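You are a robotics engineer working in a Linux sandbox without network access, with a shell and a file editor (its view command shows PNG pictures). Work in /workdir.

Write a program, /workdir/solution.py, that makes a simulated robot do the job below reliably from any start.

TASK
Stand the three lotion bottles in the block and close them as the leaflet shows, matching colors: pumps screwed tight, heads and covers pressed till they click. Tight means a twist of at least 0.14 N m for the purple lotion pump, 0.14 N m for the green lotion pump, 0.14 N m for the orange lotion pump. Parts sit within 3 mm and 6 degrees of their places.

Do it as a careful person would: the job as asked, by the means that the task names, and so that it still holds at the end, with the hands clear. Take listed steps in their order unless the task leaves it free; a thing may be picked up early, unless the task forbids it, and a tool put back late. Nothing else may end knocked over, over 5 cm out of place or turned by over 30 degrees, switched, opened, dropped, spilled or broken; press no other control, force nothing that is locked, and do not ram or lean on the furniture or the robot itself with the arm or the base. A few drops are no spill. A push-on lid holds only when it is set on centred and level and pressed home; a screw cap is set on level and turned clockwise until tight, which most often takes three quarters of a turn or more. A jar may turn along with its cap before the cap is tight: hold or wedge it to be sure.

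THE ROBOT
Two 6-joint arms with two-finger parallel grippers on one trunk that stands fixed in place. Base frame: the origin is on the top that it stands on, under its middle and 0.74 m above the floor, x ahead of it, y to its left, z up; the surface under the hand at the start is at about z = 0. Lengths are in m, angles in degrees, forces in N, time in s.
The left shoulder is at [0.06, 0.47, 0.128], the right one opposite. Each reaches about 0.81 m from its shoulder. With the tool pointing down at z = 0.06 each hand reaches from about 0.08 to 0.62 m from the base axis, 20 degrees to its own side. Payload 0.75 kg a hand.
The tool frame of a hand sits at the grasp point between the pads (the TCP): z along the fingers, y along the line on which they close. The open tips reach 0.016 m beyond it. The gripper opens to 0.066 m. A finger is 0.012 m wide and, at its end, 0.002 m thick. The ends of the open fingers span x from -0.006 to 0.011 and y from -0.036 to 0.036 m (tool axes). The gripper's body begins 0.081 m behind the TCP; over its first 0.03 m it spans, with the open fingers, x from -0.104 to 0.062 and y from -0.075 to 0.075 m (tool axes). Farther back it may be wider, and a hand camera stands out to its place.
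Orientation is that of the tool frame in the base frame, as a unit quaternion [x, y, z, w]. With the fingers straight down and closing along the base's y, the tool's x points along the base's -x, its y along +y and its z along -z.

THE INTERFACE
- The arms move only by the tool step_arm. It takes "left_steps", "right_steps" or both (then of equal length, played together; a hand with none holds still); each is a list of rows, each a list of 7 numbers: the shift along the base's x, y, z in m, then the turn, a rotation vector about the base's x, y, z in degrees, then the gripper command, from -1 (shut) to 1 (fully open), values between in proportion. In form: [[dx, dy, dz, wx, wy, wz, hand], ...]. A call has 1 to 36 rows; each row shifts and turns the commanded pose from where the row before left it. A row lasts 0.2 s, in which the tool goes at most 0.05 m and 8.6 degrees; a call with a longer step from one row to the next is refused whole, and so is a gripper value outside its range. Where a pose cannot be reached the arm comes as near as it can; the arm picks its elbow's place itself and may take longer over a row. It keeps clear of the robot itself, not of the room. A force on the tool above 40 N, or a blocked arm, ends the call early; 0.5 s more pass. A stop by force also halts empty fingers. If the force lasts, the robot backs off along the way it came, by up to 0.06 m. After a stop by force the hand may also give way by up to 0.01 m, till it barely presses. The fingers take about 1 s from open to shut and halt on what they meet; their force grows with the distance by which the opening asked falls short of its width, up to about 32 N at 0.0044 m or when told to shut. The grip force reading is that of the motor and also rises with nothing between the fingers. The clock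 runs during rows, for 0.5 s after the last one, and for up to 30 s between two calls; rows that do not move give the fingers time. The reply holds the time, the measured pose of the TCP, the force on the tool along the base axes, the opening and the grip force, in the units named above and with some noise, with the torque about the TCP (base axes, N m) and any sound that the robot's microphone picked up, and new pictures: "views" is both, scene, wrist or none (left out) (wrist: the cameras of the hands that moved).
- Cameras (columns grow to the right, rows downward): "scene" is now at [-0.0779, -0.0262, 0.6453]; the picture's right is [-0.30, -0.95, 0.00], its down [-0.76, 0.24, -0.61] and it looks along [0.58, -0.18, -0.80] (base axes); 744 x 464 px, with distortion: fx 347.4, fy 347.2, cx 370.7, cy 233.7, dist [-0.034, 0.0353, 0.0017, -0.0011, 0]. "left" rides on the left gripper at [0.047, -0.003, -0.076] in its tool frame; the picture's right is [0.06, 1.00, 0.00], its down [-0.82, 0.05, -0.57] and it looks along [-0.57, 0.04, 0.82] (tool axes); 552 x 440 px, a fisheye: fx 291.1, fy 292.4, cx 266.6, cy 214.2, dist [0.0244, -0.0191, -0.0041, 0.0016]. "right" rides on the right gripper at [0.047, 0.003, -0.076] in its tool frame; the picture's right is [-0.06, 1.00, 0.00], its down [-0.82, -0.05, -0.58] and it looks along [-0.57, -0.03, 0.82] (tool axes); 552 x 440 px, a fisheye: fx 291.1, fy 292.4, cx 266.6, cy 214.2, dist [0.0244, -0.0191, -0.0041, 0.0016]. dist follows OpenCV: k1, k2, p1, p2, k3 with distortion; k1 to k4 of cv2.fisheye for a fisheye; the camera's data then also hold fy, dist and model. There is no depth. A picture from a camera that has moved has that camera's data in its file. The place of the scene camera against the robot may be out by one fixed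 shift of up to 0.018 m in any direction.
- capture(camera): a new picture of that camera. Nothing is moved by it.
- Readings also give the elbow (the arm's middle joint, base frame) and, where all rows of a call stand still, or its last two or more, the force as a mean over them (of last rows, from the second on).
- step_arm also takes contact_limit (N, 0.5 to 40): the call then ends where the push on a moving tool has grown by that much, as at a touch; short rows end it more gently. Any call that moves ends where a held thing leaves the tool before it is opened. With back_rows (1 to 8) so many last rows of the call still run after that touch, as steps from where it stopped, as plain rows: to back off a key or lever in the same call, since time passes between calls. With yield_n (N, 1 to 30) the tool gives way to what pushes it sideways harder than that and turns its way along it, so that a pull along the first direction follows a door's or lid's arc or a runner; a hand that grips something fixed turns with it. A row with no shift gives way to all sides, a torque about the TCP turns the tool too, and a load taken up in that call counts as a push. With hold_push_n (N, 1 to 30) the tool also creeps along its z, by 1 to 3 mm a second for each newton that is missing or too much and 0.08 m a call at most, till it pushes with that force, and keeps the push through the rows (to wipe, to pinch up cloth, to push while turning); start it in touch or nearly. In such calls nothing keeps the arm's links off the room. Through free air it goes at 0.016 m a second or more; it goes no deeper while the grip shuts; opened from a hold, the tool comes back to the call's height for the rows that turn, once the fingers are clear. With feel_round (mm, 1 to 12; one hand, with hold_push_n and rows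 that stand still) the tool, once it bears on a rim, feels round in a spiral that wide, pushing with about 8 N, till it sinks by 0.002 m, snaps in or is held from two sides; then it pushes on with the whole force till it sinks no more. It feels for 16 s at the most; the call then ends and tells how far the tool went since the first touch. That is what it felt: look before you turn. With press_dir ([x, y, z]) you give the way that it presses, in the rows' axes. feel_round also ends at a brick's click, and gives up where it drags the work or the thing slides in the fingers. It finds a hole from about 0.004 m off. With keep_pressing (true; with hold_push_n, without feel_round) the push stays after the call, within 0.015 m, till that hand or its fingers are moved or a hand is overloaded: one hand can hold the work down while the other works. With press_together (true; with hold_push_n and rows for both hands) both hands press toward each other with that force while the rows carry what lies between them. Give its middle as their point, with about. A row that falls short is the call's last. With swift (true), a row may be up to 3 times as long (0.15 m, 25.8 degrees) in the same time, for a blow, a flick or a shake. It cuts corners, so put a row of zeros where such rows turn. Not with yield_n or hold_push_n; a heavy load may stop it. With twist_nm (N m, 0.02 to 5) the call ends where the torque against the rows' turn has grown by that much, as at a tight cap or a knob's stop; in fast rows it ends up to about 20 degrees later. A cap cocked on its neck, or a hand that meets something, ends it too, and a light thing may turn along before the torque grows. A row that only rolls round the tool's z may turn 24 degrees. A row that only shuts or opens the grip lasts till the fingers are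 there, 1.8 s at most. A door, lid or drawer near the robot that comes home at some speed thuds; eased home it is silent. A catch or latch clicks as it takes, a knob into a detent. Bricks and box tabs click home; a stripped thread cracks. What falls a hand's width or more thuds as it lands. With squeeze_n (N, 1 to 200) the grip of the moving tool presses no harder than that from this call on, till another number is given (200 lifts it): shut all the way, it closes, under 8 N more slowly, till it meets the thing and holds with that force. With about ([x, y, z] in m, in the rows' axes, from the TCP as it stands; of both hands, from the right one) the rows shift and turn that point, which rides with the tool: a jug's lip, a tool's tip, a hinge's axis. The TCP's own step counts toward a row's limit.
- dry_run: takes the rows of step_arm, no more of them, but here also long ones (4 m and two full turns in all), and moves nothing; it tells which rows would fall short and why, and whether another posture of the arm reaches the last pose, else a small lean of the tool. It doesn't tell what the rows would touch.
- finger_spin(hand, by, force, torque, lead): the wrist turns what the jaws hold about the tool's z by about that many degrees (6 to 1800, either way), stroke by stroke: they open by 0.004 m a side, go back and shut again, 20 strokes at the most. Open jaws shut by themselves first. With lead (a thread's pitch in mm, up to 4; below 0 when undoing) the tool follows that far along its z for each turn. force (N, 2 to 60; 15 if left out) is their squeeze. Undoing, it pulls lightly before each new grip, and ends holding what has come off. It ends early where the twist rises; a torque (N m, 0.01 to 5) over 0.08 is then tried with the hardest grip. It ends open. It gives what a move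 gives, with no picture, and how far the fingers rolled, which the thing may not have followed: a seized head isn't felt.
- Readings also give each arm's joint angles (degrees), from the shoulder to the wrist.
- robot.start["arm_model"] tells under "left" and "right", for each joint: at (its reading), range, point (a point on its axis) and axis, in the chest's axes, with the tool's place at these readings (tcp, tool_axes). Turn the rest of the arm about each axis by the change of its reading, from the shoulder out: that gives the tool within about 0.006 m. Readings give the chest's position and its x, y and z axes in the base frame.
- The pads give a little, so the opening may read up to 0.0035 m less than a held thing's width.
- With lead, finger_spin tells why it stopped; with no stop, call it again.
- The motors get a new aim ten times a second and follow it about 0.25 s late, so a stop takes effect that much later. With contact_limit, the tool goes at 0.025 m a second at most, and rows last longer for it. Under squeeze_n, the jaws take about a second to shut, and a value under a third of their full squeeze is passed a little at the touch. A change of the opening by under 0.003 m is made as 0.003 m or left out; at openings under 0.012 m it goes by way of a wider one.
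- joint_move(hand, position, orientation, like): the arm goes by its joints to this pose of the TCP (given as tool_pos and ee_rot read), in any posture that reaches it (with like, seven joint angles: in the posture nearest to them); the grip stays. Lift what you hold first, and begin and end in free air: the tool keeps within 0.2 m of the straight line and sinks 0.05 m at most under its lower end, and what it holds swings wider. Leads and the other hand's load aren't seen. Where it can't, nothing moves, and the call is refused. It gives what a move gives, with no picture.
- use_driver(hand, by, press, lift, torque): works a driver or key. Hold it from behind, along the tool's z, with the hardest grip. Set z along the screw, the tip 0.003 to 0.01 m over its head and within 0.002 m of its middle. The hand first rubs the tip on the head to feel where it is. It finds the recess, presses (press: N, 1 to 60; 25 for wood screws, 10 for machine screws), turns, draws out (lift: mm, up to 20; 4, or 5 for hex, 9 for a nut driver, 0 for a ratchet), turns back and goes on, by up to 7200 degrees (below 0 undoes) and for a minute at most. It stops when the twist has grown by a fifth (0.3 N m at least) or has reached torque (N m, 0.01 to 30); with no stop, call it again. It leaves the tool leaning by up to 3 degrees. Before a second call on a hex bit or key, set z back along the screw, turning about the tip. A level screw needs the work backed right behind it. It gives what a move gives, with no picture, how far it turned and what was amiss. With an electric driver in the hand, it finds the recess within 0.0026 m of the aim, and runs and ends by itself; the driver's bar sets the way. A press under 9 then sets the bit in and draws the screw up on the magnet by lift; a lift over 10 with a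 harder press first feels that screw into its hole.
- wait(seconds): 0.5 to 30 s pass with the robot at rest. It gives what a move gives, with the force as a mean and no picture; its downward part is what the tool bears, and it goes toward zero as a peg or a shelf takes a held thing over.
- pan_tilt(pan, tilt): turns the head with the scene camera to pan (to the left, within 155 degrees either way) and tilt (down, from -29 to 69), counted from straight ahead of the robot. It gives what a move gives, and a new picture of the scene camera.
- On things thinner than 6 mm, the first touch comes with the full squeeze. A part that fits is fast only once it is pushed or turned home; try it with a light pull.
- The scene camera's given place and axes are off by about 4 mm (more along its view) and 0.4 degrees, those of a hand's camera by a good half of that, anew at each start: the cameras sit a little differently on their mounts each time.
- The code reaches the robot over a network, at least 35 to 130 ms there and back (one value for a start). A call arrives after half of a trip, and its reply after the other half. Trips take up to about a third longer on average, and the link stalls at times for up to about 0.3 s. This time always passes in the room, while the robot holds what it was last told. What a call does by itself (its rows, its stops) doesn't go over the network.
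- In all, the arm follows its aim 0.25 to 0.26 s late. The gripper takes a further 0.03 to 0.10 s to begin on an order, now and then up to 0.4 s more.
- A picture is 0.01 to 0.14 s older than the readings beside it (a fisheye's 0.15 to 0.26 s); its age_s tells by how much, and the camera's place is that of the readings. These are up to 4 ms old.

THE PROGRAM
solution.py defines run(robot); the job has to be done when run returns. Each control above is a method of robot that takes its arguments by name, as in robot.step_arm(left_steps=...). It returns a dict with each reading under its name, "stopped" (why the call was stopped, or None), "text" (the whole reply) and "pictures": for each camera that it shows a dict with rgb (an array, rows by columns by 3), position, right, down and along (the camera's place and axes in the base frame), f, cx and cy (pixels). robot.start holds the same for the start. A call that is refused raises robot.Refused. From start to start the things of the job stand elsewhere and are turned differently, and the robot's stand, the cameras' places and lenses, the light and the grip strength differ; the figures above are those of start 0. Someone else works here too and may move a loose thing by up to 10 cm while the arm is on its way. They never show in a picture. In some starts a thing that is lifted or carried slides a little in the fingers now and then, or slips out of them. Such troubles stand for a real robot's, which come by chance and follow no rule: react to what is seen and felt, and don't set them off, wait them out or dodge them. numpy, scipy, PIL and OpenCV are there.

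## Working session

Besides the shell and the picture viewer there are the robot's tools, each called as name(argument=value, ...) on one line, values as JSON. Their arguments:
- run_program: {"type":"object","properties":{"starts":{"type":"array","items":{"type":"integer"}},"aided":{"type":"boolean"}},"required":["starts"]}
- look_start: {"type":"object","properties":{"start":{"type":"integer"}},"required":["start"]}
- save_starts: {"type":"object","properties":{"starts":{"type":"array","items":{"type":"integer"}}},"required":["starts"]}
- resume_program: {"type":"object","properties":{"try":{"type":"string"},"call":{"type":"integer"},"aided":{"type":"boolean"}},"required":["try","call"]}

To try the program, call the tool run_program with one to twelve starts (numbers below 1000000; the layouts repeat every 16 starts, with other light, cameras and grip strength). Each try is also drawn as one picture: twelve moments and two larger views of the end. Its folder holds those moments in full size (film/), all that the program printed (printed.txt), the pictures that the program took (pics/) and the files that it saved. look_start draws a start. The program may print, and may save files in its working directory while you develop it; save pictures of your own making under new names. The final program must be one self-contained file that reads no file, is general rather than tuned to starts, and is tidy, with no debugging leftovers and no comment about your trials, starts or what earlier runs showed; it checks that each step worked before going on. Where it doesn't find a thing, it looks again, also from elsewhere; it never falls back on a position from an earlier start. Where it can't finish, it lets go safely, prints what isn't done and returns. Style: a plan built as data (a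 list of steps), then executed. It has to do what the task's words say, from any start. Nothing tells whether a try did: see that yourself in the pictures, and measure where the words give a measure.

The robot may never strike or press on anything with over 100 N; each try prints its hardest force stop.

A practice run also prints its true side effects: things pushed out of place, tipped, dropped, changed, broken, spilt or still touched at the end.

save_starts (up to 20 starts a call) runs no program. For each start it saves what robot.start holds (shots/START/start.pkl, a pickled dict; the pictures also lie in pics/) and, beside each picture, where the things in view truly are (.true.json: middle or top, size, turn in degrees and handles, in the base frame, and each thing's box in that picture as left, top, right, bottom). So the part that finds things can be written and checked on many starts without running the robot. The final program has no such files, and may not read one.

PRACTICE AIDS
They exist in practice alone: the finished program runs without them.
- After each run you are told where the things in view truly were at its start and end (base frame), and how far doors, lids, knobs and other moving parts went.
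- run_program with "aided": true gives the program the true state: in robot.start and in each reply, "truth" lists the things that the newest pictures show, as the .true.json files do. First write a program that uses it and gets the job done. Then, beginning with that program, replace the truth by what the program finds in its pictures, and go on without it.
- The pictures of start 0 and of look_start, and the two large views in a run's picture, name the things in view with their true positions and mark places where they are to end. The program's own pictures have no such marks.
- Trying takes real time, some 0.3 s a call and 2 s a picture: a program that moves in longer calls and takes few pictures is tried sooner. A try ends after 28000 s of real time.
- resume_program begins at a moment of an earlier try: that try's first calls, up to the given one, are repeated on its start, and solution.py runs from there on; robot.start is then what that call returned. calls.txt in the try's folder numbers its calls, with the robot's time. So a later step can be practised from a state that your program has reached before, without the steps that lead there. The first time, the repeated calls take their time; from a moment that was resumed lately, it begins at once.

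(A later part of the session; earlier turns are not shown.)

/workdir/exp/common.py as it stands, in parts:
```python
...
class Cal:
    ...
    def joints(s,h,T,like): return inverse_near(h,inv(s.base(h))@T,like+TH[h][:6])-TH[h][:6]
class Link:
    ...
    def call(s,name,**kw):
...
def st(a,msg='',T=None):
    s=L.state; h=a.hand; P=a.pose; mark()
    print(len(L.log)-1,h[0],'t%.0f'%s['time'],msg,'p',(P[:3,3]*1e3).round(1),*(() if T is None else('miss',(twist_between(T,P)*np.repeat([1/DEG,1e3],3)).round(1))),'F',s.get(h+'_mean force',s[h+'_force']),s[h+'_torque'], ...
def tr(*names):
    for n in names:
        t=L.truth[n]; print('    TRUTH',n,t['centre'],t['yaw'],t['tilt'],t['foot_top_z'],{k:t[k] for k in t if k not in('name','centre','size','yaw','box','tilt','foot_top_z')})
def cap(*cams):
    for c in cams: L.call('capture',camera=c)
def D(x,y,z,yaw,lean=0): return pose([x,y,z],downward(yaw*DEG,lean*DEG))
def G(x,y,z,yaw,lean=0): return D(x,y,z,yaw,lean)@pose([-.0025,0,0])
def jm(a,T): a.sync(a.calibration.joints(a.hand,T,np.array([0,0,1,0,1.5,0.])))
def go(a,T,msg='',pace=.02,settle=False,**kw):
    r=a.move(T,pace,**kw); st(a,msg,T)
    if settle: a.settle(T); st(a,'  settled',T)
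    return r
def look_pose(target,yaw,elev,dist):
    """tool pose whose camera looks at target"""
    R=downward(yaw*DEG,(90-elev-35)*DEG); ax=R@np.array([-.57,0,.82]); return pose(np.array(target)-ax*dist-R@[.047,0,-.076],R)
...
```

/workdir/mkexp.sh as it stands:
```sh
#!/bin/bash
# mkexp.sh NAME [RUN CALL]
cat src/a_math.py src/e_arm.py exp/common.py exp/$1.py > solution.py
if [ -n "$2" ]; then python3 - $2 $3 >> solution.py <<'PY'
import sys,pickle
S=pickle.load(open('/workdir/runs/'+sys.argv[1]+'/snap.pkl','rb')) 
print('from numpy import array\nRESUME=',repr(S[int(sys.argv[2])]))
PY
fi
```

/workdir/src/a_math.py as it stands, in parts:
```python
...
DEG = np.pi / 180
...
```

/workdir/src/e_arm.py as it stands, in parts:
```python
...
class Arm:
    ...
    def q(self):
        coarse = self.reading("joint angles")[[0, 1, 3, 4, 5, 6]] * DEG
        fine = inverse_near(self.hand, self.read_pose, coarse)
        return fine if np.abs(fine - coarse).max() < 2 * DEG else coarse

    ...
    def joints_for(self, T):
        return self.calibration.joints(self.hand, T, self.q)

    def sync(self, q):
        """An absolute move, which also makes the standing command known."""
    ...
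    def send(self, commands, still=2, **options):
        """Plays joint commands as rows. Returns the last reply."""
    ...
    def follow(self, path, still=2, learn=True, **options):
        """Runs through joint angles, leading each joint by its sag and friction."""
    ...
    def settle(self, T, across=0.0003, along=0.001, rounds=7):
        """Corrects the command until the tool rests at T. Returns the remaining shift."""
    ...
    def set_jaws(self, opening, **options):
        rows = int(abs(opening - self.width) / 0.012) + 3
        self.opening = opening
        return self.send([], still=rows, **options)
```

```bash
cd /workdir; cat runs/009*/dbg.txt
```

```text
104 r t284 sync p [324.7  -9.9 169.4] F [0.0, 0.4, 1.8] [-0.17, 0.04, -0.06] w 0.0455 0.0
105 r t286 down p [324.   -9.2 109.5] miss [-0.2 -0.  -0.1  0.7 -1.   0.5] F [0.88, 1.11, 1.85] [-0.16, 0.02, 0.02] w 0.0455 0.0
112 r t295   settled p [323.1  -7.3 108.6] miss [ 0.   0.1  0.1 -0.3  0.9 -0.4] F [3.21, 5.97, 1.13] [-0.1, 0.11, -0.04] w 0.0455 0.1
113 r t297 grip p [323.5  -8.4 107. ] F [3.16, 6.91, 1.56] [-0.15, 0.05, -0.05] w 0.0287 29.6
    TRUTH orange lotion pump [0.325, -0.01, 0.081] 29.0 0 [0.034, 0.129] {}
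115 r t299 turn 26.4 lag 1.47 p [323.1  -7.5 107.4] F [1.87, 4.6, 0.2] [0.09, -0.01, 0.27] w 0.0287 29.0
116 r t301 turn 28.5 lag 0.89 p [324.6  -7.4 108. ] F [0.5, 1.64, -0.22] [0.12, -0.03, 0.19] w 0.0287 29.0
117 r t303 turn 27.3 lag 1.47 p [326.   -8.6 110.3] F [-0.79, -0.11, -4.36] [0.13, -0.14, 0.31] w 0.0294 29.1
118 r t305 turn 27.2 lag 2.19 p [324.1 -10.6 109. ] F [-1.68, 1.1, -0.79] [-0.18, -0.01, 0.45] w 0.029 29.0
119 r t307 turn 28.9 lag 1.24 p [324.6  -9.8 109. ] F [-1.04, 3.2, -0.29] [0.04, 0.12, 0.26] w 0.0283 28.9
    TRUTH orange lotion pump [0.328, -0.01, 0.082] -30.0 3 [0.033, 0.131] {}
121 r t309 turn 5.4 lag 1.87 p [324.2  -9.3 109. ] F [-0.3, 4.68, 2.39] [-0.17, 0.19, 0.39] w 0.0283 28.9
122 r t310 turn 6.3 lag 1.53 p [323.3  -8.8 109.2] F [-1.01, 3.93, 0.92] [-0.04, 0.11, 0.4] w 0.028 29.0
    TRUTH orange lotion pump [0.328, -0.01, 0.082] -30.0 3 [0.033, 0.13] {}
    TRUTH orange lotion bottle [0.327, -0.01, 0.064] -180.0 3 [0.02, 0.108] {}
124 r t312 turn 6.9 lag 0.62 p [322.   -8.9 109.8] F [-2.28, 1.78, 0.16] [0.15, 0.17, 0.1] w 0.0276 29.0
125 r t313 turn 5.8 lag 0.80 p [321.6  -8.1 109.9] F [-2.24, 3.04, 0.91] [0.04, 0.18, 0.09] w 0.0262 28.7
    TRUTH orange lotion pump [0.329, -0.011, 0.082] -30.0 4 [0.034, 0.131] {}
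    TRUTH orange lotion bottle [0.328, -0.011, 0.064] -179.0 4 [0.02, 0.109] {}
127 r t315 turn 5.6 lag 1.20 p [320.9  -7.8 110.5] F [0.17, 8.48, 3.46] [-0.09, 0.21, 0.21] w 0.0252 29.2
128 r t317 turn 6.3 lag 0.87 p [320.8  -7.5 111.3] F [-2.72, 3.39, 0.05] [0.24, -0.04, 0.11] w 0.0241 29.2
    TRUTH orange lotion pump [0.329, -0.013, 0.083] -30.0 6 [0.034, 0.132] {}
    TRUTH orange lotion bottle [0.328, -0.012, 0.065] -179.0 6 [0.02, 0.11] {}
130 r t318 turn 6.3 lag 0.55 p [316.4  -3.6 112.5] F [-1.02, 10.93, -0.08] [0.01, 0.11, 0.12] w 0.014 29.3
   >> 131 step_arm ['stopped in row 5 (right hand): the held thing left the tool; the commanded pose is now the measured one']
131 r t320 turn 6.1 lag 0.00 p [315.6  -0.9 113.7] F [-0.32, 15.65, 0.38] [-0.07, -0.04, 0.01] w 0.0 22.2
    TRUTH orange lotion pump [0.329, -0.015, 0.083] -26.0 6 [0.034, 0.133] {}
    TRUTH orange lotion bottle [0.328, -0.013, 0.065] -179.0 6 [0.02, 0.111] {}
133 r t322 turn 5.8 lag 0.25 p [315.2  -0.7 113.8] F [-0.25, 0.12, -0.49] [0.06, 0.0, 0.01] w 0.0 22.3
134 r t324 turn 6.1 lag 0.18 p [313.9   0.  113.4] F [0.6, 3.83, 1.8] [-0.04, -0.01, 0.04] w 0.0 22.6
    TRUTH orange lotion pump [0.328, -0.015, 0.083] -26.0 5 [0.034, 0.132] {}
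    TRUTH orange lotion bottle [0.327, -0.013, 0.065] -179.0 5 [0.02, 0.11] {}
136 r t325 turn 6.1 lag 0.06 p [311.6   1.2 112.5] F [-0.63, 2.93, 0.29] [0.11, 0.02, 0.09] w 0.0 22.4
137 r t327 turn 5.9 lag 0.21 p [311.7   1.9 112.6] F [3.65, 11.26, 4.81] [-0.14, 0.11, 0.06] w 0.0 22.7
    TRUTH orange lotion pump [0.326, -0.015, 0.082] -26.0 4 [0.033, 0.131] {}
    TRUTH orange lotion bottle [0.326, -0.013, 0.064] -179.0 4 [0.02, 0.108] {}
139 r t328 turn 6.2 lag 0.01 p [311.5   1.7 113.6] F [-1.09, 1.99, -0.99] [0.11, -0.05, 0.03] w 0.0 22.6
140 r t330 turn 5.9 lag 0.14 p [311.2   1.6 113.9] F [-1.39, 1.7, -1.46] [0.14, -0.09, 0.05] w 0.0 23.0
    TRUTH orange lotion pump [0.326, -0.015, 0.082] -26.0 4 [0.033, 0.131] {}
    TRUTH orange lotion bottle [0.326, -0.014, 0.064] -179.0 4 [0.02, 0.108] {}
142 r t332 turn 6.2 lag -0.00 p [310.9   1.6 114.4] F [-0.82, 2.34, -0.83] [0.13, -0.11, 0.04] w 0.0 22.5
143 r t333 turn 6.2 lag -0.17 p [311.    1.7 114.6] F [-0.57, 2.42, -0.58] [0.15, -0.07, 0.07] w 0.0 22.9
    TRUTH orange lotion pump [0.326, -0.015, 0.082] -26.0 4 [0.033, 0.131] {}
    TRUTH orange lotion bottle [0.326, -0.014, 0.064] -179.0 4 [0.02, 0.108] {}
```

```bash
cd /workdir; cat > exp/p5.py <<'EOF'
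def main(l,r):
    P='orange lotion pump'; pk=(.3253,-.0098)
    r.opening=.045; r.command=r.q
    r.sync(r.joints_for(G(*pk,.16,170))); st(r,'sync')
    def stroke(y0,y1,z,pace,**kw):
        n=int(abs(y1-y0)/pace+.99); path=[r.joints_for(G(*pk,z-.003*(y0-y)/360,y)) for y in np.linspace(y0,y1,n+1)[1:]]
        q7=r.q[5]; x=r.follow(np.array(path),still=3,learn=False,**kw); st(r,'turn %.1f lag %.2f'%((r.q[5]-q7)/DEG,(r.command[5]-r.q[5])/DEG)); return x
    go(r,G(*pk,.114,170),'down',pace=.01); r.settle(G(*pk,.114,170),.0006,.0015,3); st(r)
    r.set_jaws(0,squeeze_n=200); st(r,'grip'); cap('left'); tr(P)
    for k in range(4): stroke(170-60*k,110-60*k,.114-.0005*k,8,twist_nm=.2); cap('left'); tr(P)
    r.set_jaws(.045); stroke(-70,170,.112,8); r.settle(G(*pk,.111,170),.0006,.0015,3); st(r)
    r.set_jaws(0); stroke(170,50,.111,8,twist_nm=.2); cap('left'); tr(P)
    for k in range(22): 
        stroke(50-8*k,42-8*k,.110,4); cap('left'); tr(P)
        if L.state['right_torque'][2]>.3: break
    r.set_jaws(.045); cap('left'); tr(P,'orange lotion bottle'); st(r)
EOF
./mkexp.sh p5 008_start13 93
```

```text
(no output)
```

resume_program(try="runs/008_start13", call=93, aided=true)

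```text
start 13: the program ran to its end; ended at 211 s after 69 calls; force stops 0; side effects: none; picture: runs/010_start13/film.png
truly, at the start (base frame, m): capping block middle [0.316, 0.075, 0.027], turned -89.0 degrees; purple lotion bottle middle [0.433, 0.201, 0.053], turned 82.0 degrees; green lotion bottle middle [0.226, 0.248, 0.053], turned 79.0 degrees; orange lotion bottle middle [0.337, 0.264, 0.053], turned -160.0 degrees; purple lotion pump middle [0.168, -0.184, 0.025], turned -129.0 degrees; purple pump head middle [0.23, 0.074, 0.019], turned 78.0 degrees; purple pump cover middle [0.448, -0.219, 0.027], turned 76.0 degrees; green lotion pump middle [0.407, 0.057, 0.025], turned -169.0 degrees; green pump head middle [0.179, 0.324, 0.019], turned -148.0 degrees; green pump cover middle [0.311, -0.227, 0.028], turned -104.0 degrees; orange lotion pump middle [0.336, -0.11, 0.066], turned -90.0 degrees; orange pump head middle [0.195, -0.017, 0.019], turned 73.0 degrees; orange pump cover middle [0.176, -0.294, 0.018], turned 4.0 degrees; pump rack middle [0.336, -0.11, 0.043], turned -90.0 degrees; white prep board middle [0.326, 0.09, 0.005], turned -90.0 degrees; capping leaflet middle [0.593, 0.09, 0.133], turned -90.0 degrees
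truly, at the end (base frame, m): capping block middle [0.316, 0.075, 0.027], turned -89.0 degrees; purple lotion bottle middle [0.433, 0.201, 0.053], turned 82.0 degrees; green lotion bottle middle [0.226, 0.248, 0.053], turned 79.0 degrees; orange lotion bottle middle [0.325, -0.01, 0.063], turned 179.0 degrees; purple lotion pump middle [0.169, -0.182, 0.026], turned -128.0 degrees; purple pump head middle [0.23, 0.074, 0.019], turned 78.0 degrees; purple pump cover middle [0.448, -0.219, 0.027], turned 76.0 degrees; green lotion pump middle [0.409, 0.058, 0.025], turned -169.0 degrees; green pump head middle [0.179, 0.324, 0.019], turned -148.0 degrees; green pump cover middle [0.311, -0.227, 0.028], turned -105.0 degrees; orange lotion pump middle [0.325, -0.01, 0.081], turned -10.0 degrees; orange pump head middle [0.195, -0.017, 0.019], turned 73.0 degrees; orange pump cover middle [0.176, -0.294, 0.018], turned 4.0 degrees; pump rack middle [0.336, -0.11, 0.043], turned -90.0 degrees; white prep board middle [0.326, 0.09, 0.005], turned -90.0 degrees; capping leaflet middle [0.593, 0.09, 0.133], turned -90.0 degrees
```

```bash
cd /workdir; cat runs/010*/dbg.txt
```

```text
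94 r t132 sync p [323.1 -10.3 160.4] F [-0.8, -2.9, -1.0] [0.06, -0.04, -0.03] w 0.0448 0.0
95 r t134 down p [324.3  -9.5 113.8] miss [-0.2 -0.1 -0.2  1.5 -0.2 -0.2] F [0.83, 1.01, 2.12] [-0.13, 0.09, -0.03] w 0.0448 0.1
98 r t138  p [321.9 -10.3 112.9] F [3.72, 7.33, 0.37] [-0.16, 0.07, 0.0] w 0.0448 0.0
99 r t140 grip p [321.8 -10.5 113.3] F [2.97, 6.37, -0.07] [0.03, 0.01, -0.05] w 0.0287 28.8
    TRUTH orange lotion pump [0.325, -0.011, 0.086] 151.0 1 [0.038, 0.134] {}
101 r t144 turn 59.8 lag 0.25 p [323.7  -7.7 112.6] F [-2.97, -5.03, -2.49] [0.16, -0.02, 0.07] w 0.0287 29.0
    TRUTH orange lotion pump [0.325, -0.011, 0.085] 91.0 0 [0.038, 0.133] {}
103 r t146 turn 59.7 lag 0.31 p [326.5  -7.9 112. ] F [2.85, 5.89, 1.44] [0.08, 0.04, 0.05] w 0.0287 29.1
    TRUTH orange lotion pump [0.325, -0.01, 0.085] 31.0 0 [0.037, 0.132] {}
105 r t149 turn 59.7 lag 0.43 p [327.5 -11.  111.7] F [2.02, 4.17, -1.02] [0.17, -0.02, 0.05] w 0.0287 28.1
    TRUTH orange lotion pump [0.324, -0.011, 0.084] -28.0 1 [0.037, 0.132] {}
107 r t152 turn 60.0 lag 0.44 p [326.1 -12.7 111. ] F [2.96, 5.77, 1.05] [0.03, 0.04, 0.04] w 0.0287 29.1
    TRUTH orange lotion pump [0.325, -0.01, 0.084] -88.0 0 [0.036, 0.131] {}
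110 r t161 turn -239.6 lag -0.26 p [322.4 -10.9 107.6] F [2.95, 5.49, -0.02] [0.02, -0.03, -0.03] w 0.0448 0.1
113 r t165  p [323.3  -7.7 115.3] F [-0.64, -0.66, -1.51] [-0.04, -0.02, 0.0] w 0.0448 0.1
115 r t173 turn 119.1 lag 0.67 p [326.8  -9.1 113.6] F [2.77, 5.86, 4.75] [-0.07, -0.12, 0.03] w 0.0283 28.8
    TRUTH orange lotion pump [0.326, -0.01, 0.083] 154.0 1 [0.035, 0.13] {}
117 r t175 turn 8.6 lag 0.07 p [326.7  -9.6 113.6] F [3.31, 6.68, 5.18] [-0.13, -0.12, 0.02] w 0.0283 29.0
    TRUTH orange lotion pump [0.326, -0.01, 0.083] 146.0 1 [0.035, 0.13] {}
119 r t177 turn 7.9 lag 0.19 p [325.7 -10.6 113.7] F [3.67, 8.06, 5.63] [-0.06, -0.09, 0.04] w 0.0283 28.9
    TRUTH orange lotion pump [0.325, -0.011, 0.083] 138.0 1 [0.035, 0.13] {}
121 r t178 turn 7.9 lag 0.27 p [325.7 -11.  113.6] F [1.63, 4.04, 1.05] [-0.03, -0.05, 0.02] w 0.0283 29.1
    TRUTH orange lotion pump [0.325, -0.011, 0.083] 130.0 1 [0.035, 0.13] {}
123 r t180 turn 8.1 lag 0.19 p [325.6 -11.2 113.5] F [3.19, 6.77, 4.7] [-0.13, -0.03, 0.03] w 0.0283 29.4
    TRUTH orange lotion pump [0.325, -0.011, 0.082] 122.0 1 [0.035, 0.13] {}
125 r t182 turn 8.1 lag 0.06 p [325.6 -11.1 113.4] F [3.15, 5.07, 3.72] [-0.17, 0.04, 0.02] w 0.0283 28.8
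    TRUTH orange lotion pump [0.325, -0.011, 0.082] 114.0 1 [0.035, 0.13] {}
127 r t183 turn 7.8 lag 0.21 p [325.7 -11.1 113.4] F [-0.33, -1.87, 0.28] [0.11, -0.12, 0.02] w 0.0283 29.0
    TRUTH orange lotion pump [0.325, -0.011, 0.082] 106.0 1 [0.035, 0.13] {}
129 r t185 turn 8.0 lag 0.20 p [325.7 -11.2 113.3] F [1.63, 2.74, 0.98] [-0.14, 0.01, 0.04] w 0.0283 28.4
    TRUTH orange lotion pump [0.325, -0.011, 0.082] 98.0 1 [0.035, 0.13] {}
131 r t186 turn 7.9 lag 0.24 p [325.9 -11.4 113.2] F [2.0, 4.73, 2.81] [-0.07, 0.05, 0.01] w 0.0283 28.3
    TRUTH orange lotion pump [0.325, -0.011, 0.082] 90.0 1 [0.034, 0.13] {}
133 r t188 turn 7.9 lag 0.37 p [326.  -11.5 113.2] F [2.13, 5.16, 4.42] [-0.15, 0.23, 0.0] w 0.0283 29.8
    TRUTH orange lotion pump [0.325, -0.011, 0.082] 82.0 1 [0.034, 0.13] {}
135 r t190 turn 8.0 lag 0.33 p [325.9 -11.5 113.1] F [2.35, 5.59, 4.85] [-0.21, 0.22, -0.01] w 0.0283 29.2
    TRUTH orange lotion pump [0.325, -0.011, 0.082] 74.0 1 [0.034, 0.13] {}
137 r t192 turn 8.1 lag 0.21 p [325.8 -11.7 113.1] F [2.55, 7.18, 6.0] [-0.14, 0.23, 0.01] w 0.0283 29.4
    TRUTH orange lotion pump [0.325, -0.011, 0.082] 66.0 1 [0.034, 0.13] {}
139 r t193 turn 7.9 lag 0.29 p [325.8 -11.9 113.2] F [1.35, 4.99, 4.07] [-0.15, 0.21, 0.03] w 0.0283 28.7
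    TRUTH orange lotion pump [0.325, -0.011, 0.082] 58.0 1 [0.034, 0.13] {}
141 r t195 turn 8.1 lag 0.24 p [325.6 -12.4 113.1] F [3.98, 7.73, 4.27] [-0.03, 0.05, 0.03] w 0.0283 28.8
    TRUTH orange lotion pump [0.325, -0.011, 0.082] 50.0 1 [0.034, 0.13] {}
143 r t197 turn 8.1 lag 0.16 p [324.9 -12.8 112.9] F [0.99, 3.01, -0.1] [0.05, 0.05, 0.04] w 0.0283 28.9
    TRUTH orange lotion pump [0.325, -0.011, 0.082] 42.0 1 [0.034, 0.13] {}
145 r t198 turn 8.2 lag 0.03 p [324.7 -12.3 112.8] F [2.75, 4.93, 2.98] [-0.07, 0.1, 0.04] w 0.0283 28.6
    TRUTH orange lotion pump [0.325, -0.011, 0.082] 34.0 1 [0.034, 0.13] {}
147 r t200 turn 7.6 lag 0.49 p [324.4 -12.5 112.8] F [3.93, 7.44, 4.88] [-0.09, 0.05, 0.02] w 0.0283 28.9
    TRUTH orange lotion pump [0.325, -0.011, 0.082] 27.0 1 [0.034, 0.13] {}
149 r t202 turn 7.9 lag 0.60 p [324.3 -12.5 112.8] F [1.13, 2.46, -0.24] [0.05, -0.08, 0.05] w 0.0283 29.0
    TRUTH orange lotion pump [0.324, -0.011, 0.082] 19.0 1 [0.034, 0.13] {}
151 r t203 turn 8.3 lag 0.34 p [324.2 -12.3 112.7] F [2.0, 5.3, 3.41] [-0.18, 0.23, 0.02] w 0.0283 28.9
    TRUTH orange lotion pump [0.325, -0.011, 0.082] 10.0 1 [0.034, 0.13] {}
153 r t205 turn 7.9 lag 0.52 p [324.2 -12.  112.8] F [-0.43, 0.17, -0.1] [0.04, 0.05, 0.03] w 0.0283 29.4
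    TRUTH orange lotion pump [0.325, -0.011, 0.082] 3.0 1 [0.034, 0.13] {}
155 r t207 turn 8.4 lag 0.18 p [324.2 -10.9 112.2] F [1.61, 1.09, 8.73] [-0.18, 0.2, 0.06] w 0.0283 29.3
    TRUTH orange lotion pump [0.325, -0.01, 0.081] -5.0 1 [0.034, 0.129] {}
157 r t208 turn 4.9 lag 3.28 p [324.3 -10.8 112.2] F [-1.17, -3.43, 1.68] [0.06, -0.01, 0.12] w 0.0283 28.9
    TRUTH orange lotion pump [0.325, -0.01, 0.081] -10.0 1 [0.034, 0.129] {}
   >> 159 step_arm ['right hand out of reach, approached as far as the arm can: row 1 (row 1: joint 6 at its end (1 is at the shoulder); short by 0.006 m and 4.0 degrees)']
159 r t209 turn 0.1 lag 0.00 p [324.3 -10.8 112.1] F [2.1, 2.2, 6.9] [-0.1, 0.08, 0.1] w 0.0283 29.4
    TRUTH orange lotion pump [0.325, -0.01, 0.081] -10.0 0 [0.034, 0.129] {}
    TRUTH orange lotion pump [0.325, -0.01, 0.081] -10.0 0 [0.033, 0.129] {}
    TRUTH orange lotion bottle [0.325, -0.01, 0.063] 179.0 0 [0.02, 0.105] {}
162 r t211  p [324.4 -11.4 111. ] F [0.01, 0.59, 2.17] [-0.06, -0.02, 0.0] w 0.0455 0.0
```

```bash
cd /workdir; cat > exp/p6.py <<'EOF'
def main(l,r):
    P='orange lotion pump'; H='orange pump head'; C='orange pump cover'; pk=(.3253,-.0100)
    r.sync(r.joints_for(G(*pk,.16,90))); st(r,'sync')
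    def stroke(y0,y1,z,pace,**kw):
        n=int(abs(y1-y0)/pace+.99); path=[r.joints_for(G(*pk,z-.003*(y0-y)/360,y)) for y in np.linspace(y0,y1,n+1)[1:]]
        q7=r.q[5]; x=r.follow(np.array(path),still=3,learn=False,**kw); st(r,'turn %.1f lag %.2f'%((r.q[5]-q7)/DEG,(r.command[5]-r.q[5])/DEG)); return x
    go(r,G(*pk,.111,90),'down',pace=.01); r.settle(G(*pk,.111,90),.0006,.0015,3); st(r)
    r.set_jaws(0,squeeze_n=200); st(r,'grip'); cap('left'); tr(P)
    for k in range(8): stroke(90-4*k,86-4*k,.111,2); cap('left'); tr(P)
    r.set_jaws(.045); cap('left'); tr(P,'orange lotion bottle'); st(r)
    go(r,G(*pk,.17,58),'up')
    jm(r,D(.38,-.03,.17,10,35)); L.call('wait',seconds=1); cap('right')
    jm(r,D(.40,.06,.22,20,50)); L.call('wait',seconds=1); cap('right')
    jm(r,D(.40,.13,.2,30,45)); L.call('wait',seconds=1); cap('right')
    h=(.195,-.017); r.opening=.04
    jm(r,G(*h,.16,73)); go(r,G(*h,.06,73),'above head'); cap('right'); 
    go(r,G(*h,.030,73),'at',pace=.008); r.settle(G(*h,.030,73),.0006,.001,4); st(r); cap('right')
    r.set_jaws(0,squeeze_n=200); st(r,'grip'); go(r,G(*h,.17,73),'lift'); cap('right'); tr(H)
    go(r,G(*pk,.17,73),'over'); go(r,G(*pk,.152,73),'hover',pace=.008); r.settle(G(*pk,.152,73),.0005,.0015,4); st(r); cap('left','right'); tr(H,P)
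    r.send([],still=10,hold_push_n=5,feel_round=3); st(r,'felt'); cap('left','right'); tr(H,P)
    for f in(10,15,20,25,30):
        r.send([],still=10,hold_push_n=f); st(r,'push %d'%f); cap('left'); tr(H,P)
EOF
./mkexp.sh p6 010_start13 162
```

```text
(no output)
```

resume_program(try="runs/010_start13", call=162, aided=true)

```text
start 13: the program ran to its end; ended at 211 s after 1 calls; force stops 0; side effects: none; picture: runs/011_start13/film.png
truly, at the start (base frame, m): capping block middle [0.316, 0.075, 0.027], turned -89.0 degrees; purple lotion bottle middle [0.433, 0.201, 0.053], turned 82.0 degrees; green lotion bottle middle [0.226, 0.248, 0.053], turned 79.0 degrees; orange lotion bottle middle [0.337, 0.264, 0.053], turned -160.0 degrees; purple lotion pump middle [0.168, -0.184, 0.025], turned -129.0 degrees; purple pump head middle [0.23, 0.074, 0.019], turned 78.0 degrees; purple pump cover middle [0.448, -0.219, 0.027], turned 76.0 degrees; green lotion pump middle [0.407, 0.057, 0.025], turned -169.0 degrees; green pump head middle [0.179, 0.324, 0.019], turned -148.0 degrees; green pump cover middle [0.311, -0.227, 0.028], turned -104.0 degrees; orange lotion pump middle [0.336, -0.11, 0.066], turned -90.0 degrees; orange pump head middle [0.195, -0.017, 0.019], turned 73.0 degrees; orange pump cover middle [0.176, -0.294, 0.018], turned 4.0 degrees; pump rack middle [0.336, -0.11, 0.043], turned -90.0 degrees; white prep board middle [0.326, 0.09, 0.005], turned -90.0 degrees; capping leaflet middle [0.593, 0.09, 0.133], turned -90.0 degrees
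truly, at the end (base frame, m): capping block middle [0.316, 0.075, 0.027], turned -89.0 degrees; purple lotion bottle middle [0.433, 0.201, 0.053], turned 82.0 degrees; green lotion bottle middle [0.226, 0.248, 0.053], turned 79.0 degrees; orange lotion bottle middle [0.325, -0.01, 0.063], turned 179.0 degrees; purple lotion pump middle [0.169, -0.182, 0.026], turned -128.0 degrees; purple pump head middle [0.23, 0.074, 0.019], turned 78.0 degrees; purple pump cover middle [0.448, -0.219, 0.027], turned 76.0 degrees; green lotion pump middle [0.409, 0.058, 0.025], turned -169.0 degrees; green pump head middle [0.179, 0.324, 0.019], turned -148.0 degrees; green pump cover middle [0.311, -0.227, 0.028], turned -105.0 degrees; orange lotion pump middle [0.325, -0.01, 0.081], turned -10.0 degrees; orange pump head middle [0.195, -0.017, 0.019], turned 73.0 degrees; orange pump cover middle [0.176, -0.294, 0.018], turned 4.0 degrees; pump rack middle [0.336, -0.11, 0.043], turned -90.0 degrees; white prep board middle [0.326, 0.09, 0.005], turned -90.0 degrees; capping leaflet middle [0.593, 0.09, 0.133], turned -90.0 degrees
```

```bash
cd /workdir; cat runs/011*/dbg.txt;  ls runs/011*/pics | grep png | tr '\n' ' '
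```

```text
Traceback (most recent call last):
  File "solution.py", line 344, in run
    try: main(A['left'],A['right'])
         ~~~~^^^^^^^^^^^^^^^^^^^^^^
  File "solution.py", line 350, in main
    r.sync(r.joints_for(G(*pk,.16,90))); st(r,'sync')
    ~~~~~~^^^^^^^^^^^^^^^^^^^^^^^^^^^^^
  File "solution.py", line 218, in sync
    self.link.call("joint_move", hand=self.hand, position=list(T[:3, 3]),
    ~~~~~~~~~~~~~~^^^^^^^^^^^^^^^^^^^^^^^^^^^^^^^^^^^^^^^^^^^^^^^^^^^^^^^
  File "solution.py", line 304, in call
    r=getattr(s.r,name)(**kw); s.log.append((name,kw,r))
Refused: it found no way there; nothing moved
195_left.png 
```

```bash
cd /workdir; sed -i "s/    r.sync(r.joints_for(G(\*pk,.16,90))); st(r,'sync')/    go(r,shifted(r.pose,Z*.06)); r.sync(r.joints_for(G(*pk,.17,90))); st(r,'sync')/" exp/p6.py; ./mkexp.sh p6 010_start13 162
```

```text
(no output)
```

resume_program(try="runs/010_start13", call=162, aided=true)

```text
start 13: the program ran to its end; ended at 213 s after 2 calls; force stops 0; side effects: none; picture: runs/012_start13/film.png
truly, at the start (base frame, m): capping block middle [0.316, 0.075, 0.027], turned -89.0 degrees; purple lotion bottle middle [0.433, 0.201, 0.053], turned 82.0 degrees; green lotion bottle middle [0.226, 0.248, 0.053], turned 79.0 degrees; orange lotion bottle middle [0.337, 0.264, 0.053], turned -160.0 degrees; purple lotion pump middle [0.168, -0.184, 0.025], turned -129.0 degrees; purple pump head middle [0.23, 0.074, 0.019], turned 78.0 degrees; purple pump cover middle [0.448, -0.219, 0.027], turned 76.0 degrees; green lotion pump middle [0.407, 0.057, 0.025], turned -169.0 degrees; green pump head middle [0.179, 0.324, 0.019], turned -148.0 degrees; green pump cover middle [0.311, -0.227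, 0.028], turned -104.0 degrees; orange lotion pump middle [0.336, -0.11, 0.066], turned -90.0 degrees; orange pump head middle [0.195, -0.017, 0.019], turned 73.0 degrees; orange pump cover middle [0.176, -0.294, 0.018], turned 4.0 degrees; pump rack middle [0.336, -0.11, 0.043], turned -90.0 degrees; white prep board middle [0.326, 0.09, 0.005], turned -90.0 degrees; capping leaflet middle [0.593, 0.09, 0.133], turned -90.0 degrees
truly, at the end (base frame, m): capping block middle [0.316, 0.075, 0.027], turned -89.0 degrees; purple lotion bottle middle [0.433, 0.201, 0.053], turned 82.0 degrees; green lotion bottle middle [0.226, 0.248, 0.053], turned 79.0 degrees; orange lotion bottle middle [0.325, -0.01, 0.063], turned 179.0 degrees; purple lotion pump middle [0.169, -0.182, 0.026], turned -128.0 degrees; purple pump head middle [0.23, 0.074, 0.019], turned 78.0 degrees; purple pump cover middle [0.448, -0.219, 0.027], turned 76.0 degrees; green lotion pump middle [0.409, 0.058, 0.025], turned -169.0 degrees; green pump head middle [0.179, 0.324, 0.019], turned -148.0 degrees; green pump cover middle [0.311, -0.227, 0.028], turned -105.0 degrees; orange lotion pump middle [0.325, -0.01, 0.081], turned -10.0 degrees; orange pump head middle [0.195, -0.017, 0.019], turned 73.0 degrees; orange pump cover middle [0.176, -0.294, 0.018], turned 4.0 degrees; white prep board middle [0.326, 0.09, 0.005], turned -90.0 degrees; pump rack middle [0.336, -0.11, 0.043], turned -90.0 degrees; capping leaflet middle [0.593, 0.09, 0.133], turned -90.0 degrees
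```

```bash
cd /workdir; cat runs/012*/dbg.txt;  ls runs/012*/pics | grep png | tr '\n' ' '
```

```text
163 r t213  p [325.1 -11.  173.7] miss [ 0.   0.4 -0.   0.6  0.3  2.3] F [-2.91, -5.71, -1.63] [-0.09, 0.1, -0.03] w 0.0455 0.0
Traceback (most recent call last):
  File "solution.py", line 344, in run
    try: main(A['left'],A['right'])
         ~~~~^^^^^^^^^^^^^^^^^^^^^^
  File "solution.py", line 350, in main
    go(r,shifted(r.pose,Z*.06)); r.sync(r.joints_for(G(*pk,.17,90))); st(r,'sync')
                                 ~~~~~~^^^^^^^^^^^^^^^^^^^^^^^^^^^^^
  File "solution.py", line 218, in sync
    self.link.call("joint_move", hand=self.hand, position=list(T[:3, 3]),
    ~~~~~~~~~~~~~~^^^^^^^^^^^^^^^^^^^^^^^^^^^^^^^^^^^^^^^^^^^^^^^^^^^^^^^
  File "solution.py", line 304, in call
    r=getattr(s.r,name)(**kw); s.log.append((name,kw,r))
Refused: it found no way there; nothing moved
196_left.png 
```

```bash
cd /workdir; python3 - <<'EOF'
s=open('exp/common.py').read()
s=s.replace("def go(a,T,","""def jf(a,T):
    q1=a.calibration.joints(a.hand,T,np.array([0,0,1,0,1.5,0.])); q0=a.q; n=int(abs(q1-q0).max()/(5*DEG))+2
    a.follow(np.linspace(q0,q1,n)[1:])
def go(a,T,""")
open('exp/common.py','w').write(s)
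s=open('exp/p6.py').read()
s=s.replace("r.sync(r.joints_for(G(*pk,.17,90)))","jf(r,G(*pk,.17,90))").replace("jm(","jf(")
open('exp/p6.py','w').write(s)
EOF
./mkexp.sh p6 010_start13 162
```

```text
(no output)
```

resume_program(try="runs/010_start13", call=162, aided=true)

```text
start 13: the program ran to its end; ended at 256 s after 34 calls; force stops 0; side effects: none; picture: runs/013_start13/film.png
truly, at the start (base frame, m): capping block middle [0.316, 0.075, 0.027], turned -89.0 degrees; purple lotion bottle middle [0.433, 0.201, 0.053], turned 82.0 degrees; green lotion bottle middle [0.226, 0.248, 0.053], turned 79.0 degrees; orange lotion bottle middle [0.337, 0.264, 0.053], turned -160.0 degrees; purple lotion pump middle [0.168, -0.184, 0.025], turned -129.0 degrees; purple pump head middle [0.23, 0.074, 0.019], turned 78.0 degrees; purple pump cover middle [0.448, -0.219, 0.027], turned 76.0 degrees; green lotion pump middle [0.407, 0.057, 0.025], turned -169.0 degrees; green pump head middle [0.179, 0.324, 0.019], turned -148.0 degrees; green pump cover middle [0.311, -0.227, 0.028], turned -104.0 degrees; orange lotion pump middle [0.336, -0.11, 0.066], turned -90.0 degrees; orange pump head middle [0.195, -0.017, 0.019], turned 73.0 degrees; orange pump cover middle [0.176, -0.294, 0.018], turned 4.0 degrees; pump rack middle [0.336, -0.11, 0.043], turned -90.0 degrees; white prep board middle [0.326, 0.09, 0.005], turned -90.0 degrees; capping leaflet middle [0.593, 0.09, 0.133], turned -90.0 degrees
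truly, at the end (base frame, m): capping block middle [0.316, 0.075, 0.027], turned -89.0 degrees; purple lotion bottle middle [0.433, 0.201, 0.053], turned 82.0 degrees; green lotion bottle middle [0.226, 0.248, 0.053], turned 79.0 degrees; orange lotion bottle middle [0.325, -0.01, 0.063], turned 179.0 degrees; purple lotion pump middle [0.169, -0.182, 0.026], turned -128.0 degrees; purple pump head middle [0.23, 0.074, 0.019], turned 78.0 degrees; purple pump cover middle [0.448, -0.219, 0.027], turned 76.0 degrees; green lotion pump middle [0.41, 0.058, 0.025], turned -167.0 degrees; green pump head middle [0.179, 0.324, 0.019], turned -148.0 degrees; green pump cover middle [0.311, -0.227, 0.028], turned -105.0 degrees; orange lotion pump middle [0.325, -0.01, 0.081], turned -31.0 degrees; orange pump head middle [0.195, -0.017, 0.019], turned 73.0 degrees; orange pump cover middle [0.176, -0.294, 0.018], turned 4.0 degrees; white prep board middle [0.326, 0.09, 0.005], turned -90.0 degrees; capping leaflet middle [0.593, 0.09, 0.133], turned -90.0 degrees; pump rack middle [0.336, -0.11, 0.043], turned -90.0 degrees
```

```bash
cd /workdir; cat runs/013*/dbg.txt;  ls runs/013*/pics | grep png | tr '\n' ' '
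```

```text
163 r t213  p [325.2 -10.8 174.2] miss [0.1 0.3 0.1 0.7 0.5 2.8] F [-3.7, -7.17, -2.39] [0.14, -0.08, -0.02] w 0.0455 0.0
165 r t223 sync p [342.7 -20.5 166.2] F [11.48, -0.16, 3.32] [0.56, 1.16, -1.27] w 0.0455 0.0
166 r t225 down p [323.7 -15.3 103.1] miss [-1.9  0.7 -0.8 -1.6 -7.8 -7.9] F [1.0, 1.16, 0.45] [0.16, -0.07, 0.0] w 0.0455 0.8
169 r t228  p [325.4  -6.8 111.2] F [-0.5, -1.76, 0.45] [-0.09, -0.01, -0.03] w 0.0455 0.1
170 r t230 grip p [325.4  -6.8 111.1] F [-1.54, -3.14, 1.22] [-0.05, 0.07, -0.01] w 0.0287 29.5
    TRUTH orange lotion pump [0.325, -0.01, 0.081] -10.0 0 [0.033, 0.129] {}
172 r t232 turn 4.8 lag 0.00 p [325.   -6.8 111.1] F [6.27, 10.58, 8.42] [-0.02, 0.12, 0.2] w 0.0287 28.8
    TRUTH orange lotion pump [0.325, -0.01, 0.081] -15.0 0 [0.033, 0.129] {}
174 r t234 turn 3.8 lag 0.14 p [324.7  -7.8 111.6] F [0.52, 1.91, -5.41] [0.31, -0.1, 0.23] w 0.0287 29.2
    TRUTH orange lotion pump [0.325, -0.011, 0.082] -19.0 1 [0.034, 0.13] {}
176 r t235 turn 3.9 lag 0.25 p [324.8  -8.  111.6] F [-0.69, 1.32, 0.33] [0.24, -0.01, 0.24] w 0.0287 29.0
    TRUTH orange lotion pump [0.324, -0.011, 0.082] -23.0 2 [0.034, 0.13] {}
178 r t237 turn 4.1 lag 0.11 p [325.   -8.2 111.6] F [-1.63, -2.16, -1.98] [0.33, -0.03, 0.29] w 0.0287 28.7
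    TRUTH orange lotion pump [0.324, -0.011, 0.082] -27.0 2 [0.034, 0.13] {}
180 r t239 turn 3.8 lag 0.34 p [324.9  -8.2 111.6] F [1.67, 3.9, 2.99] [0.14, 0.09, 0.27] w 0.0287 29.7
    TRUTH orange lotion pump [0.324, -0.011, 0.082] -31.0 2 [0.034, 0.13] {}
182 r t240 turn 3.4 lag 0.93 p [324.7  -9.1 111.5] F [2.14, 5.12, -4.78] [0.08, -0.12, 0.38] w 0.029 29.0
    TRUTH orange lotion pump [0.324, -0.011, 0.082] -31.0 1 [0.034, 0.13] {}
184 r t242 turn 4.2 lag 0.73 p [325.   -9.4 111.4] F [1.19, 3.57, 4.79] [-0.12, 0.16, 0.35] w 0.029 28.8
    TRUTH orange lotion pump [0.325, -0.011, 0.082] -31.0 1 [0.034, 0.129] {}
186 r t244 turn 4.2 lag 0.53 p [325.2  -9.6 111. ] F [1.27, 4.08, 4.84] [-0.1, 0.2, 0.29] w 0.0294 28.9
    TRUTH orange lotion pump [0.325, -0.011, 0.081] -31.0 1 [0.033, 0.129] {}
    TRUTH orange lotion pump [0.325, -0.01, 0.081] -31.0 0 [0.033, 0.128] {}
    TRUTH orange lotion bottle [0.325, -0.01, 0.063] 179.0 0 [0.02, 0.105] {}
189 r t245  p [327.  -11.7 110.9] F [-0.82, -1.63, 0.78] [-0.13, 0.08, 0.02] w 0.0451 0.0
190 r t247 up p [324.  -12.7 168.6] miss [-1.4  0.4 -0.2 -2.6 -4.8 -1.4] F [-3.69, -7.2, -2.28] [0.15, -0.04, 0.0] w 0.0451 0.1
Traceback (most recent call last):
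  File "solution.py", line 347, in run
    try: main(A['left'],A['right'])
         ~~~~^^^^^^^^^^^^^^^^^^^^^^
  File "solution.py", line 364, in main
    jf(r,D(.40,.13,.2,30,45)); L.call('wait',seconds=1); cap('right')
    ~~^^^^^^^^^^^^^^^^^^^^^^^
  File "solution.py", line 336, in jf
    q1=a.calibration.joints(a.hand,T,np.array([0,0,1,0,1.5,0.])); q0=a.q; n=int(abs(q1-q0).max()/(5*DEG))+2
                                                                            ~~~^^^^^^^^^^^^^^^^^^^^^^^^^^
ValueError: cannot convert float NaN to integer
196_left.png 206_left.png 208_left.png 210_left.png 213_left.png 215_left.png 217_left.png 219_left.png 221_left.png 223_left.png 225_left.png 230_right.png 233_right.png 
```

```bash
cd /workdir
cat > exp/p6.py <<'EOF'
def main(l,r):
    P='orange lotion pump'; H='orange pump head'; C='orange pump cover'; pk=(.3250,-.0100)
    jf(l,D(.35,.25,.2,-40,30))
    jm(l,D(.40,.2,.2,-10,50)); L.call('wait',seconds=1); cap('left')
    jm(l,D(.43,.1,.26,-10,55)); L.call('wait',seconds=1); cap('left')
    jm(l,D(.35,.25,.2,-40,30))
    jm(l,look_pose([*pk,.12],-90,12,.245)); st(l)
    h=(.195,-.017); r.opening=.04
    jm(r,G(*h,.16,73)); go(r,G(*h,.06,73),'above head'); cap('right'); 
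    go(r,G(*h,.030,73),'at',pace=.008); r.settle(G(*h,.030,73),.0006,.001,4); st(r); cap('right')
    r.set_jaws(0,squeeze_n=200); st(r,'grip'); go(r,G(*h,.17,73),'lift'); cap('right'); tr(H)
    go(r,G(*pk,.17,73),'over'); go(r,G(*pk,.152,73),'hover',pace=.008); r.settle(G(*pk,.152,73),.0005,.0015,4); st(r); cap('left','right'); tr(H,P)
    r.send([],still=10,hold_push_n=5,feel_round=3); st(r,'felt'); cap('left','right'); tr(H,P)
    for f in(10,15,20,25,30):
        r.send([],still=10,hold_push_n=f); st(r,'push %d'%f); cap('left'); tr(H,P)
EOF
./mkexp.sh p6 013_start13 190
```

```text
(no output)
```

resume_program(try="runs/013_start13", call=190, aided=true)

```text
start 13: the program ran to its end; ended at 254 s after 5 calls; force stops 0; side effects: none; picture: runs/014_start13/film.png
truly, at the start (base frame, m): capping block middle [0.316, 0.075, 0.027], turned -89.0 degrees; purple lotion bottle middle [0.433, 0.201, 0.053], turned 82.0 degrees; green lotion bottle middle [0.226, 0.248, 0.053], turned 79.0 degrees; orange lotion bottle middle [0.337, 0.264, 0.053], turned -160.0 degrees; purple lotion pump middle [0.168, -0.184, 0.025], turned -129.0 degrees; purple pump head middle [0.23, 0.074, 0.019], turned 78.0 degrees; purple pump cover middle [0.448, -0.219, 0.027], turned 76.0 degrees; green lotion pump middle [0.407, 0.057, 0.025], turned -169.0 degrees; green pump head middle [0.179, 0.324, 0.019], turned -148.0 degrees; green pump cover middle [0.311, -0.227, 0.028], turned -104.0 degrees; orange lotion pump middle [0.336, -0.11, 0.066], turned -90.0 degrees; orange pump head middle [0.195, -0.017, 0.019], turned 73.0 degrees; orange pump cover middle [0.176, -0.294, 0.018], turned 4.0 degrees; pump rack middle [0.336, -0.11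, 0.043], turned -90.0 degrees; white prep board middle [0.326, 0.09, 0.005], turned -90.0 degrees; capping leaflet middle [0.593, 0.09, 0.133], turned -90.0 degrees
truly, at the end (base frame, m): capping block middle [0.316, 0.075, 0.027], turned -89.0 degrees; purple lotion bottle middle [0.433, 0.201, 0.053], turned 82.0 degrees; green lotion bottle middle [0.226, 0.248, 0.053], turned 79.0 degrees; orange lotion bottle middle [0.325, -0.01, 0.063], turned 179.0 degrees; purple lotion pump middle [0.169, -0.182, 0.026], turned -128.0 degrees; purple pump head middle [0.23, 0.074, 0.019], turned 78.0 degrees; purple pump cover middle [0.448, -0.219, 0.027], turned 76.0 degrees; green lotion pump middle [0.41, 0.058, 0.025], turned -167.0 degrees; green pump head middle [0.179, 0.324, 0.019], turned -148.0 degrees; green pump cover middle [0.311, -0.227, 0.028], turned -105.0 degrees; orange lotion pump middle [0.325, -0.01, 0.081], turned -31.0 degrees; orange pump head middle [0.195, -0.017, 0.019], turned 73.0 degrees; orange pump cover middle [0.176, -0.294, 0.018], turned 4.0 degrees; pump rack middle [0.336, -0.11, 0.043], turned -90.0 degrees; white prep board middle [0.326, 0.09, 0.005], turned -90.0 degrees; capping leaflet middle [0.593, 0.09, 0.133], turned -90.0 degrees
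```

```bash
cd /workdir; cat runs/014*/dbg.txt;  ls runs/014*/pics | grep png | tr '\n' ' '
```

```text
Traceback (most recent call last):
  File "solution.py", line 347, in run
    try: main(A['left'],A['right'])
         ~~~~^^^^^^^^^^^^^^^^^^^^^^
  File "solution.py", line 355, in main
    jm(l,D(.43,.1,.26,-10,55)); L.call('wait',seconds=1); cap('left')
    ~~^^^^^^^^^^^^^^^^^^^^^^^^
  File "solution.py", line 334, in jm
    def jm(a,T): a.sync(a.calibration.joints(a.hand,T,np.array([0,0,1,0,1.5,0.])))
                 ~~~~~~^^^^^^^^^^^^^^^^^^^^^^^^^^^^^^^^^^^^^^^^^^^^^^^^^^^^^^^^^^^
  File "solution.py", line 218, in sync
    self.link.call("joint_move", hand=self.hand, position=list(T[:3, 3]),
    ~~~~~~~~~~~~~~^^^^^^^^^^^^^^^^^^^^^^^^^^^^^^^^^^^^^^^^^^^^^^^^^^^^^^^
  File "solution.py", line 304, in call
    r=getattr(s.r,name)(**kw); s.log.append((name,kw,r))
Refused: it found no way there; nothing moved
232_left.png 
```

```bash
cd /workdir; python3 - <<'EOF'
s=open('exp/p6.py').read()
s=s.replace("    jf(l,D(.35,.25,.2,-40,30))\n","    jf(l,D(.35,.25,.2,-40,30)); jf(r,D(.25,-.2,.2,60))\n",1)
open('exp/p6.py','w').write(s)
s=open('exp/common.py').read()
s=s.replace("def jm(a,T): a.sync(a.calibration.joints(a.hand,T,np.array([0,0,1,0,1.5,0.])))","""def jm(a,T):
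    try: a.sync(a.calibration.joints(a.hand,T,np.array([0,0,1,0,1.5,0.])))
    except L.r.Refused as e: print('REFUSED',T[:3,3],e)""")
open('exp/common.py','w').write(s)
EOF
./mkexp.sh p6 013_start13 190
```

```text
(no output)
```

resume_program(try="runs/013_start13", call=190, aided=true)

```text
start 13: the program ran to its end; ended at 319 s after 43 calls; force stops 0; side effects: pump engine2 is still touched; pump head2 is still touched; picture: runs/015_start13/film.png
truly, at the start (base frame, m): capping block middle [0.316, 0.075, 0.027], turned -89.0 degrees; purple lotion bottle middle [0.433, 0.201, 0.053], turned 82.0 degrees; green lotion bottle middle [0.226, 0.248, 0.053], turned 79.0 degrees; orange lotion bottle middle [0.337, 0.264, 0.053], turned -160.0 degrees; purple lotion pump middle [0.168, -0.184, 0.025], turned -129.0 degrees; purple pump head middle [0.23, 0.074, 0.019], turned 78.0 degrees; purple pump cover middle [0.448, -0.219, 0.027], turned 76.0 degrees; green lotion pump middle [0.407, 0.057, 0.025], turned -169.0 degrees; green pump head middle [0.179, 0.324, 0.019], turned -148.0 degrees; green pump cover middle [0.311, -0.227, 0.028], turned -104.0 degrees; orange lotion pump middle [0.336, -0.11, 0.066], turned -90.0 degrees; orange pump head middle [0.195, -0.017, 0.019], turned 73.0 degrees; orange pump cover middle [0.176, -0.294, 0.018], turned 4.0 degrees; pump rack middle [0.336, -0.11, 0.043], turned -90.0 degrees; white prep board middle [0.326, 0.09, 0.005], turned -90.0 degrees; capping leaflet middle [0.593, 0.09, 0.133], turned -90.0 degrees
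truly, at the end (base frame, m): capping block middle [0.316, 0.075, 0.027], turned -89.0 degrees; purple lotion bottle middle [0.433, 0.201, 0.053], turned 82.0 degrees; green lotion bottle middle [0.226, 0.248, 0.053], turned 79.0 degrees; orange lotion bottle middle [0.326, -0.009, 0.063], turned -179.0 degrees; purple lotion pump middle [0.17, -0.182, 0.026], turned -125.0 degrees; purple pump head middle [0.23, 0.074, 0.019], turned 78.0 degrees; purple pump cover middle [0.448, -0.219, 0.027], turned 76.0 degrees; green lotion pump middle [0.411, 0.058, 0.025], turned 10.0 degrees; green pump head middle [0.179, 0.324, 0.019], turned -148.0 degrees; green pump cover middle [0.311, -0.227, 0.028], turned -105.0 degrees; orange lotion pump middle [0.326, -0.009, 0.081], turned -29.0 degrees; orange pump head middle [0.326, -0.009, 0.13], turned 71.0 degrees; orange pump cover middle [0.176, -0.294, 0.018], turned 4.0 degrees; pump rack middle [0.336, -0.11, 0.043], turned -90.0 degrees; white prep board middle [0.326, 0.09, 0.005], turned -90.0 degrees; capping leaflet middle [0.593, 0.09, 0.133], turned -90.0 degrees
```

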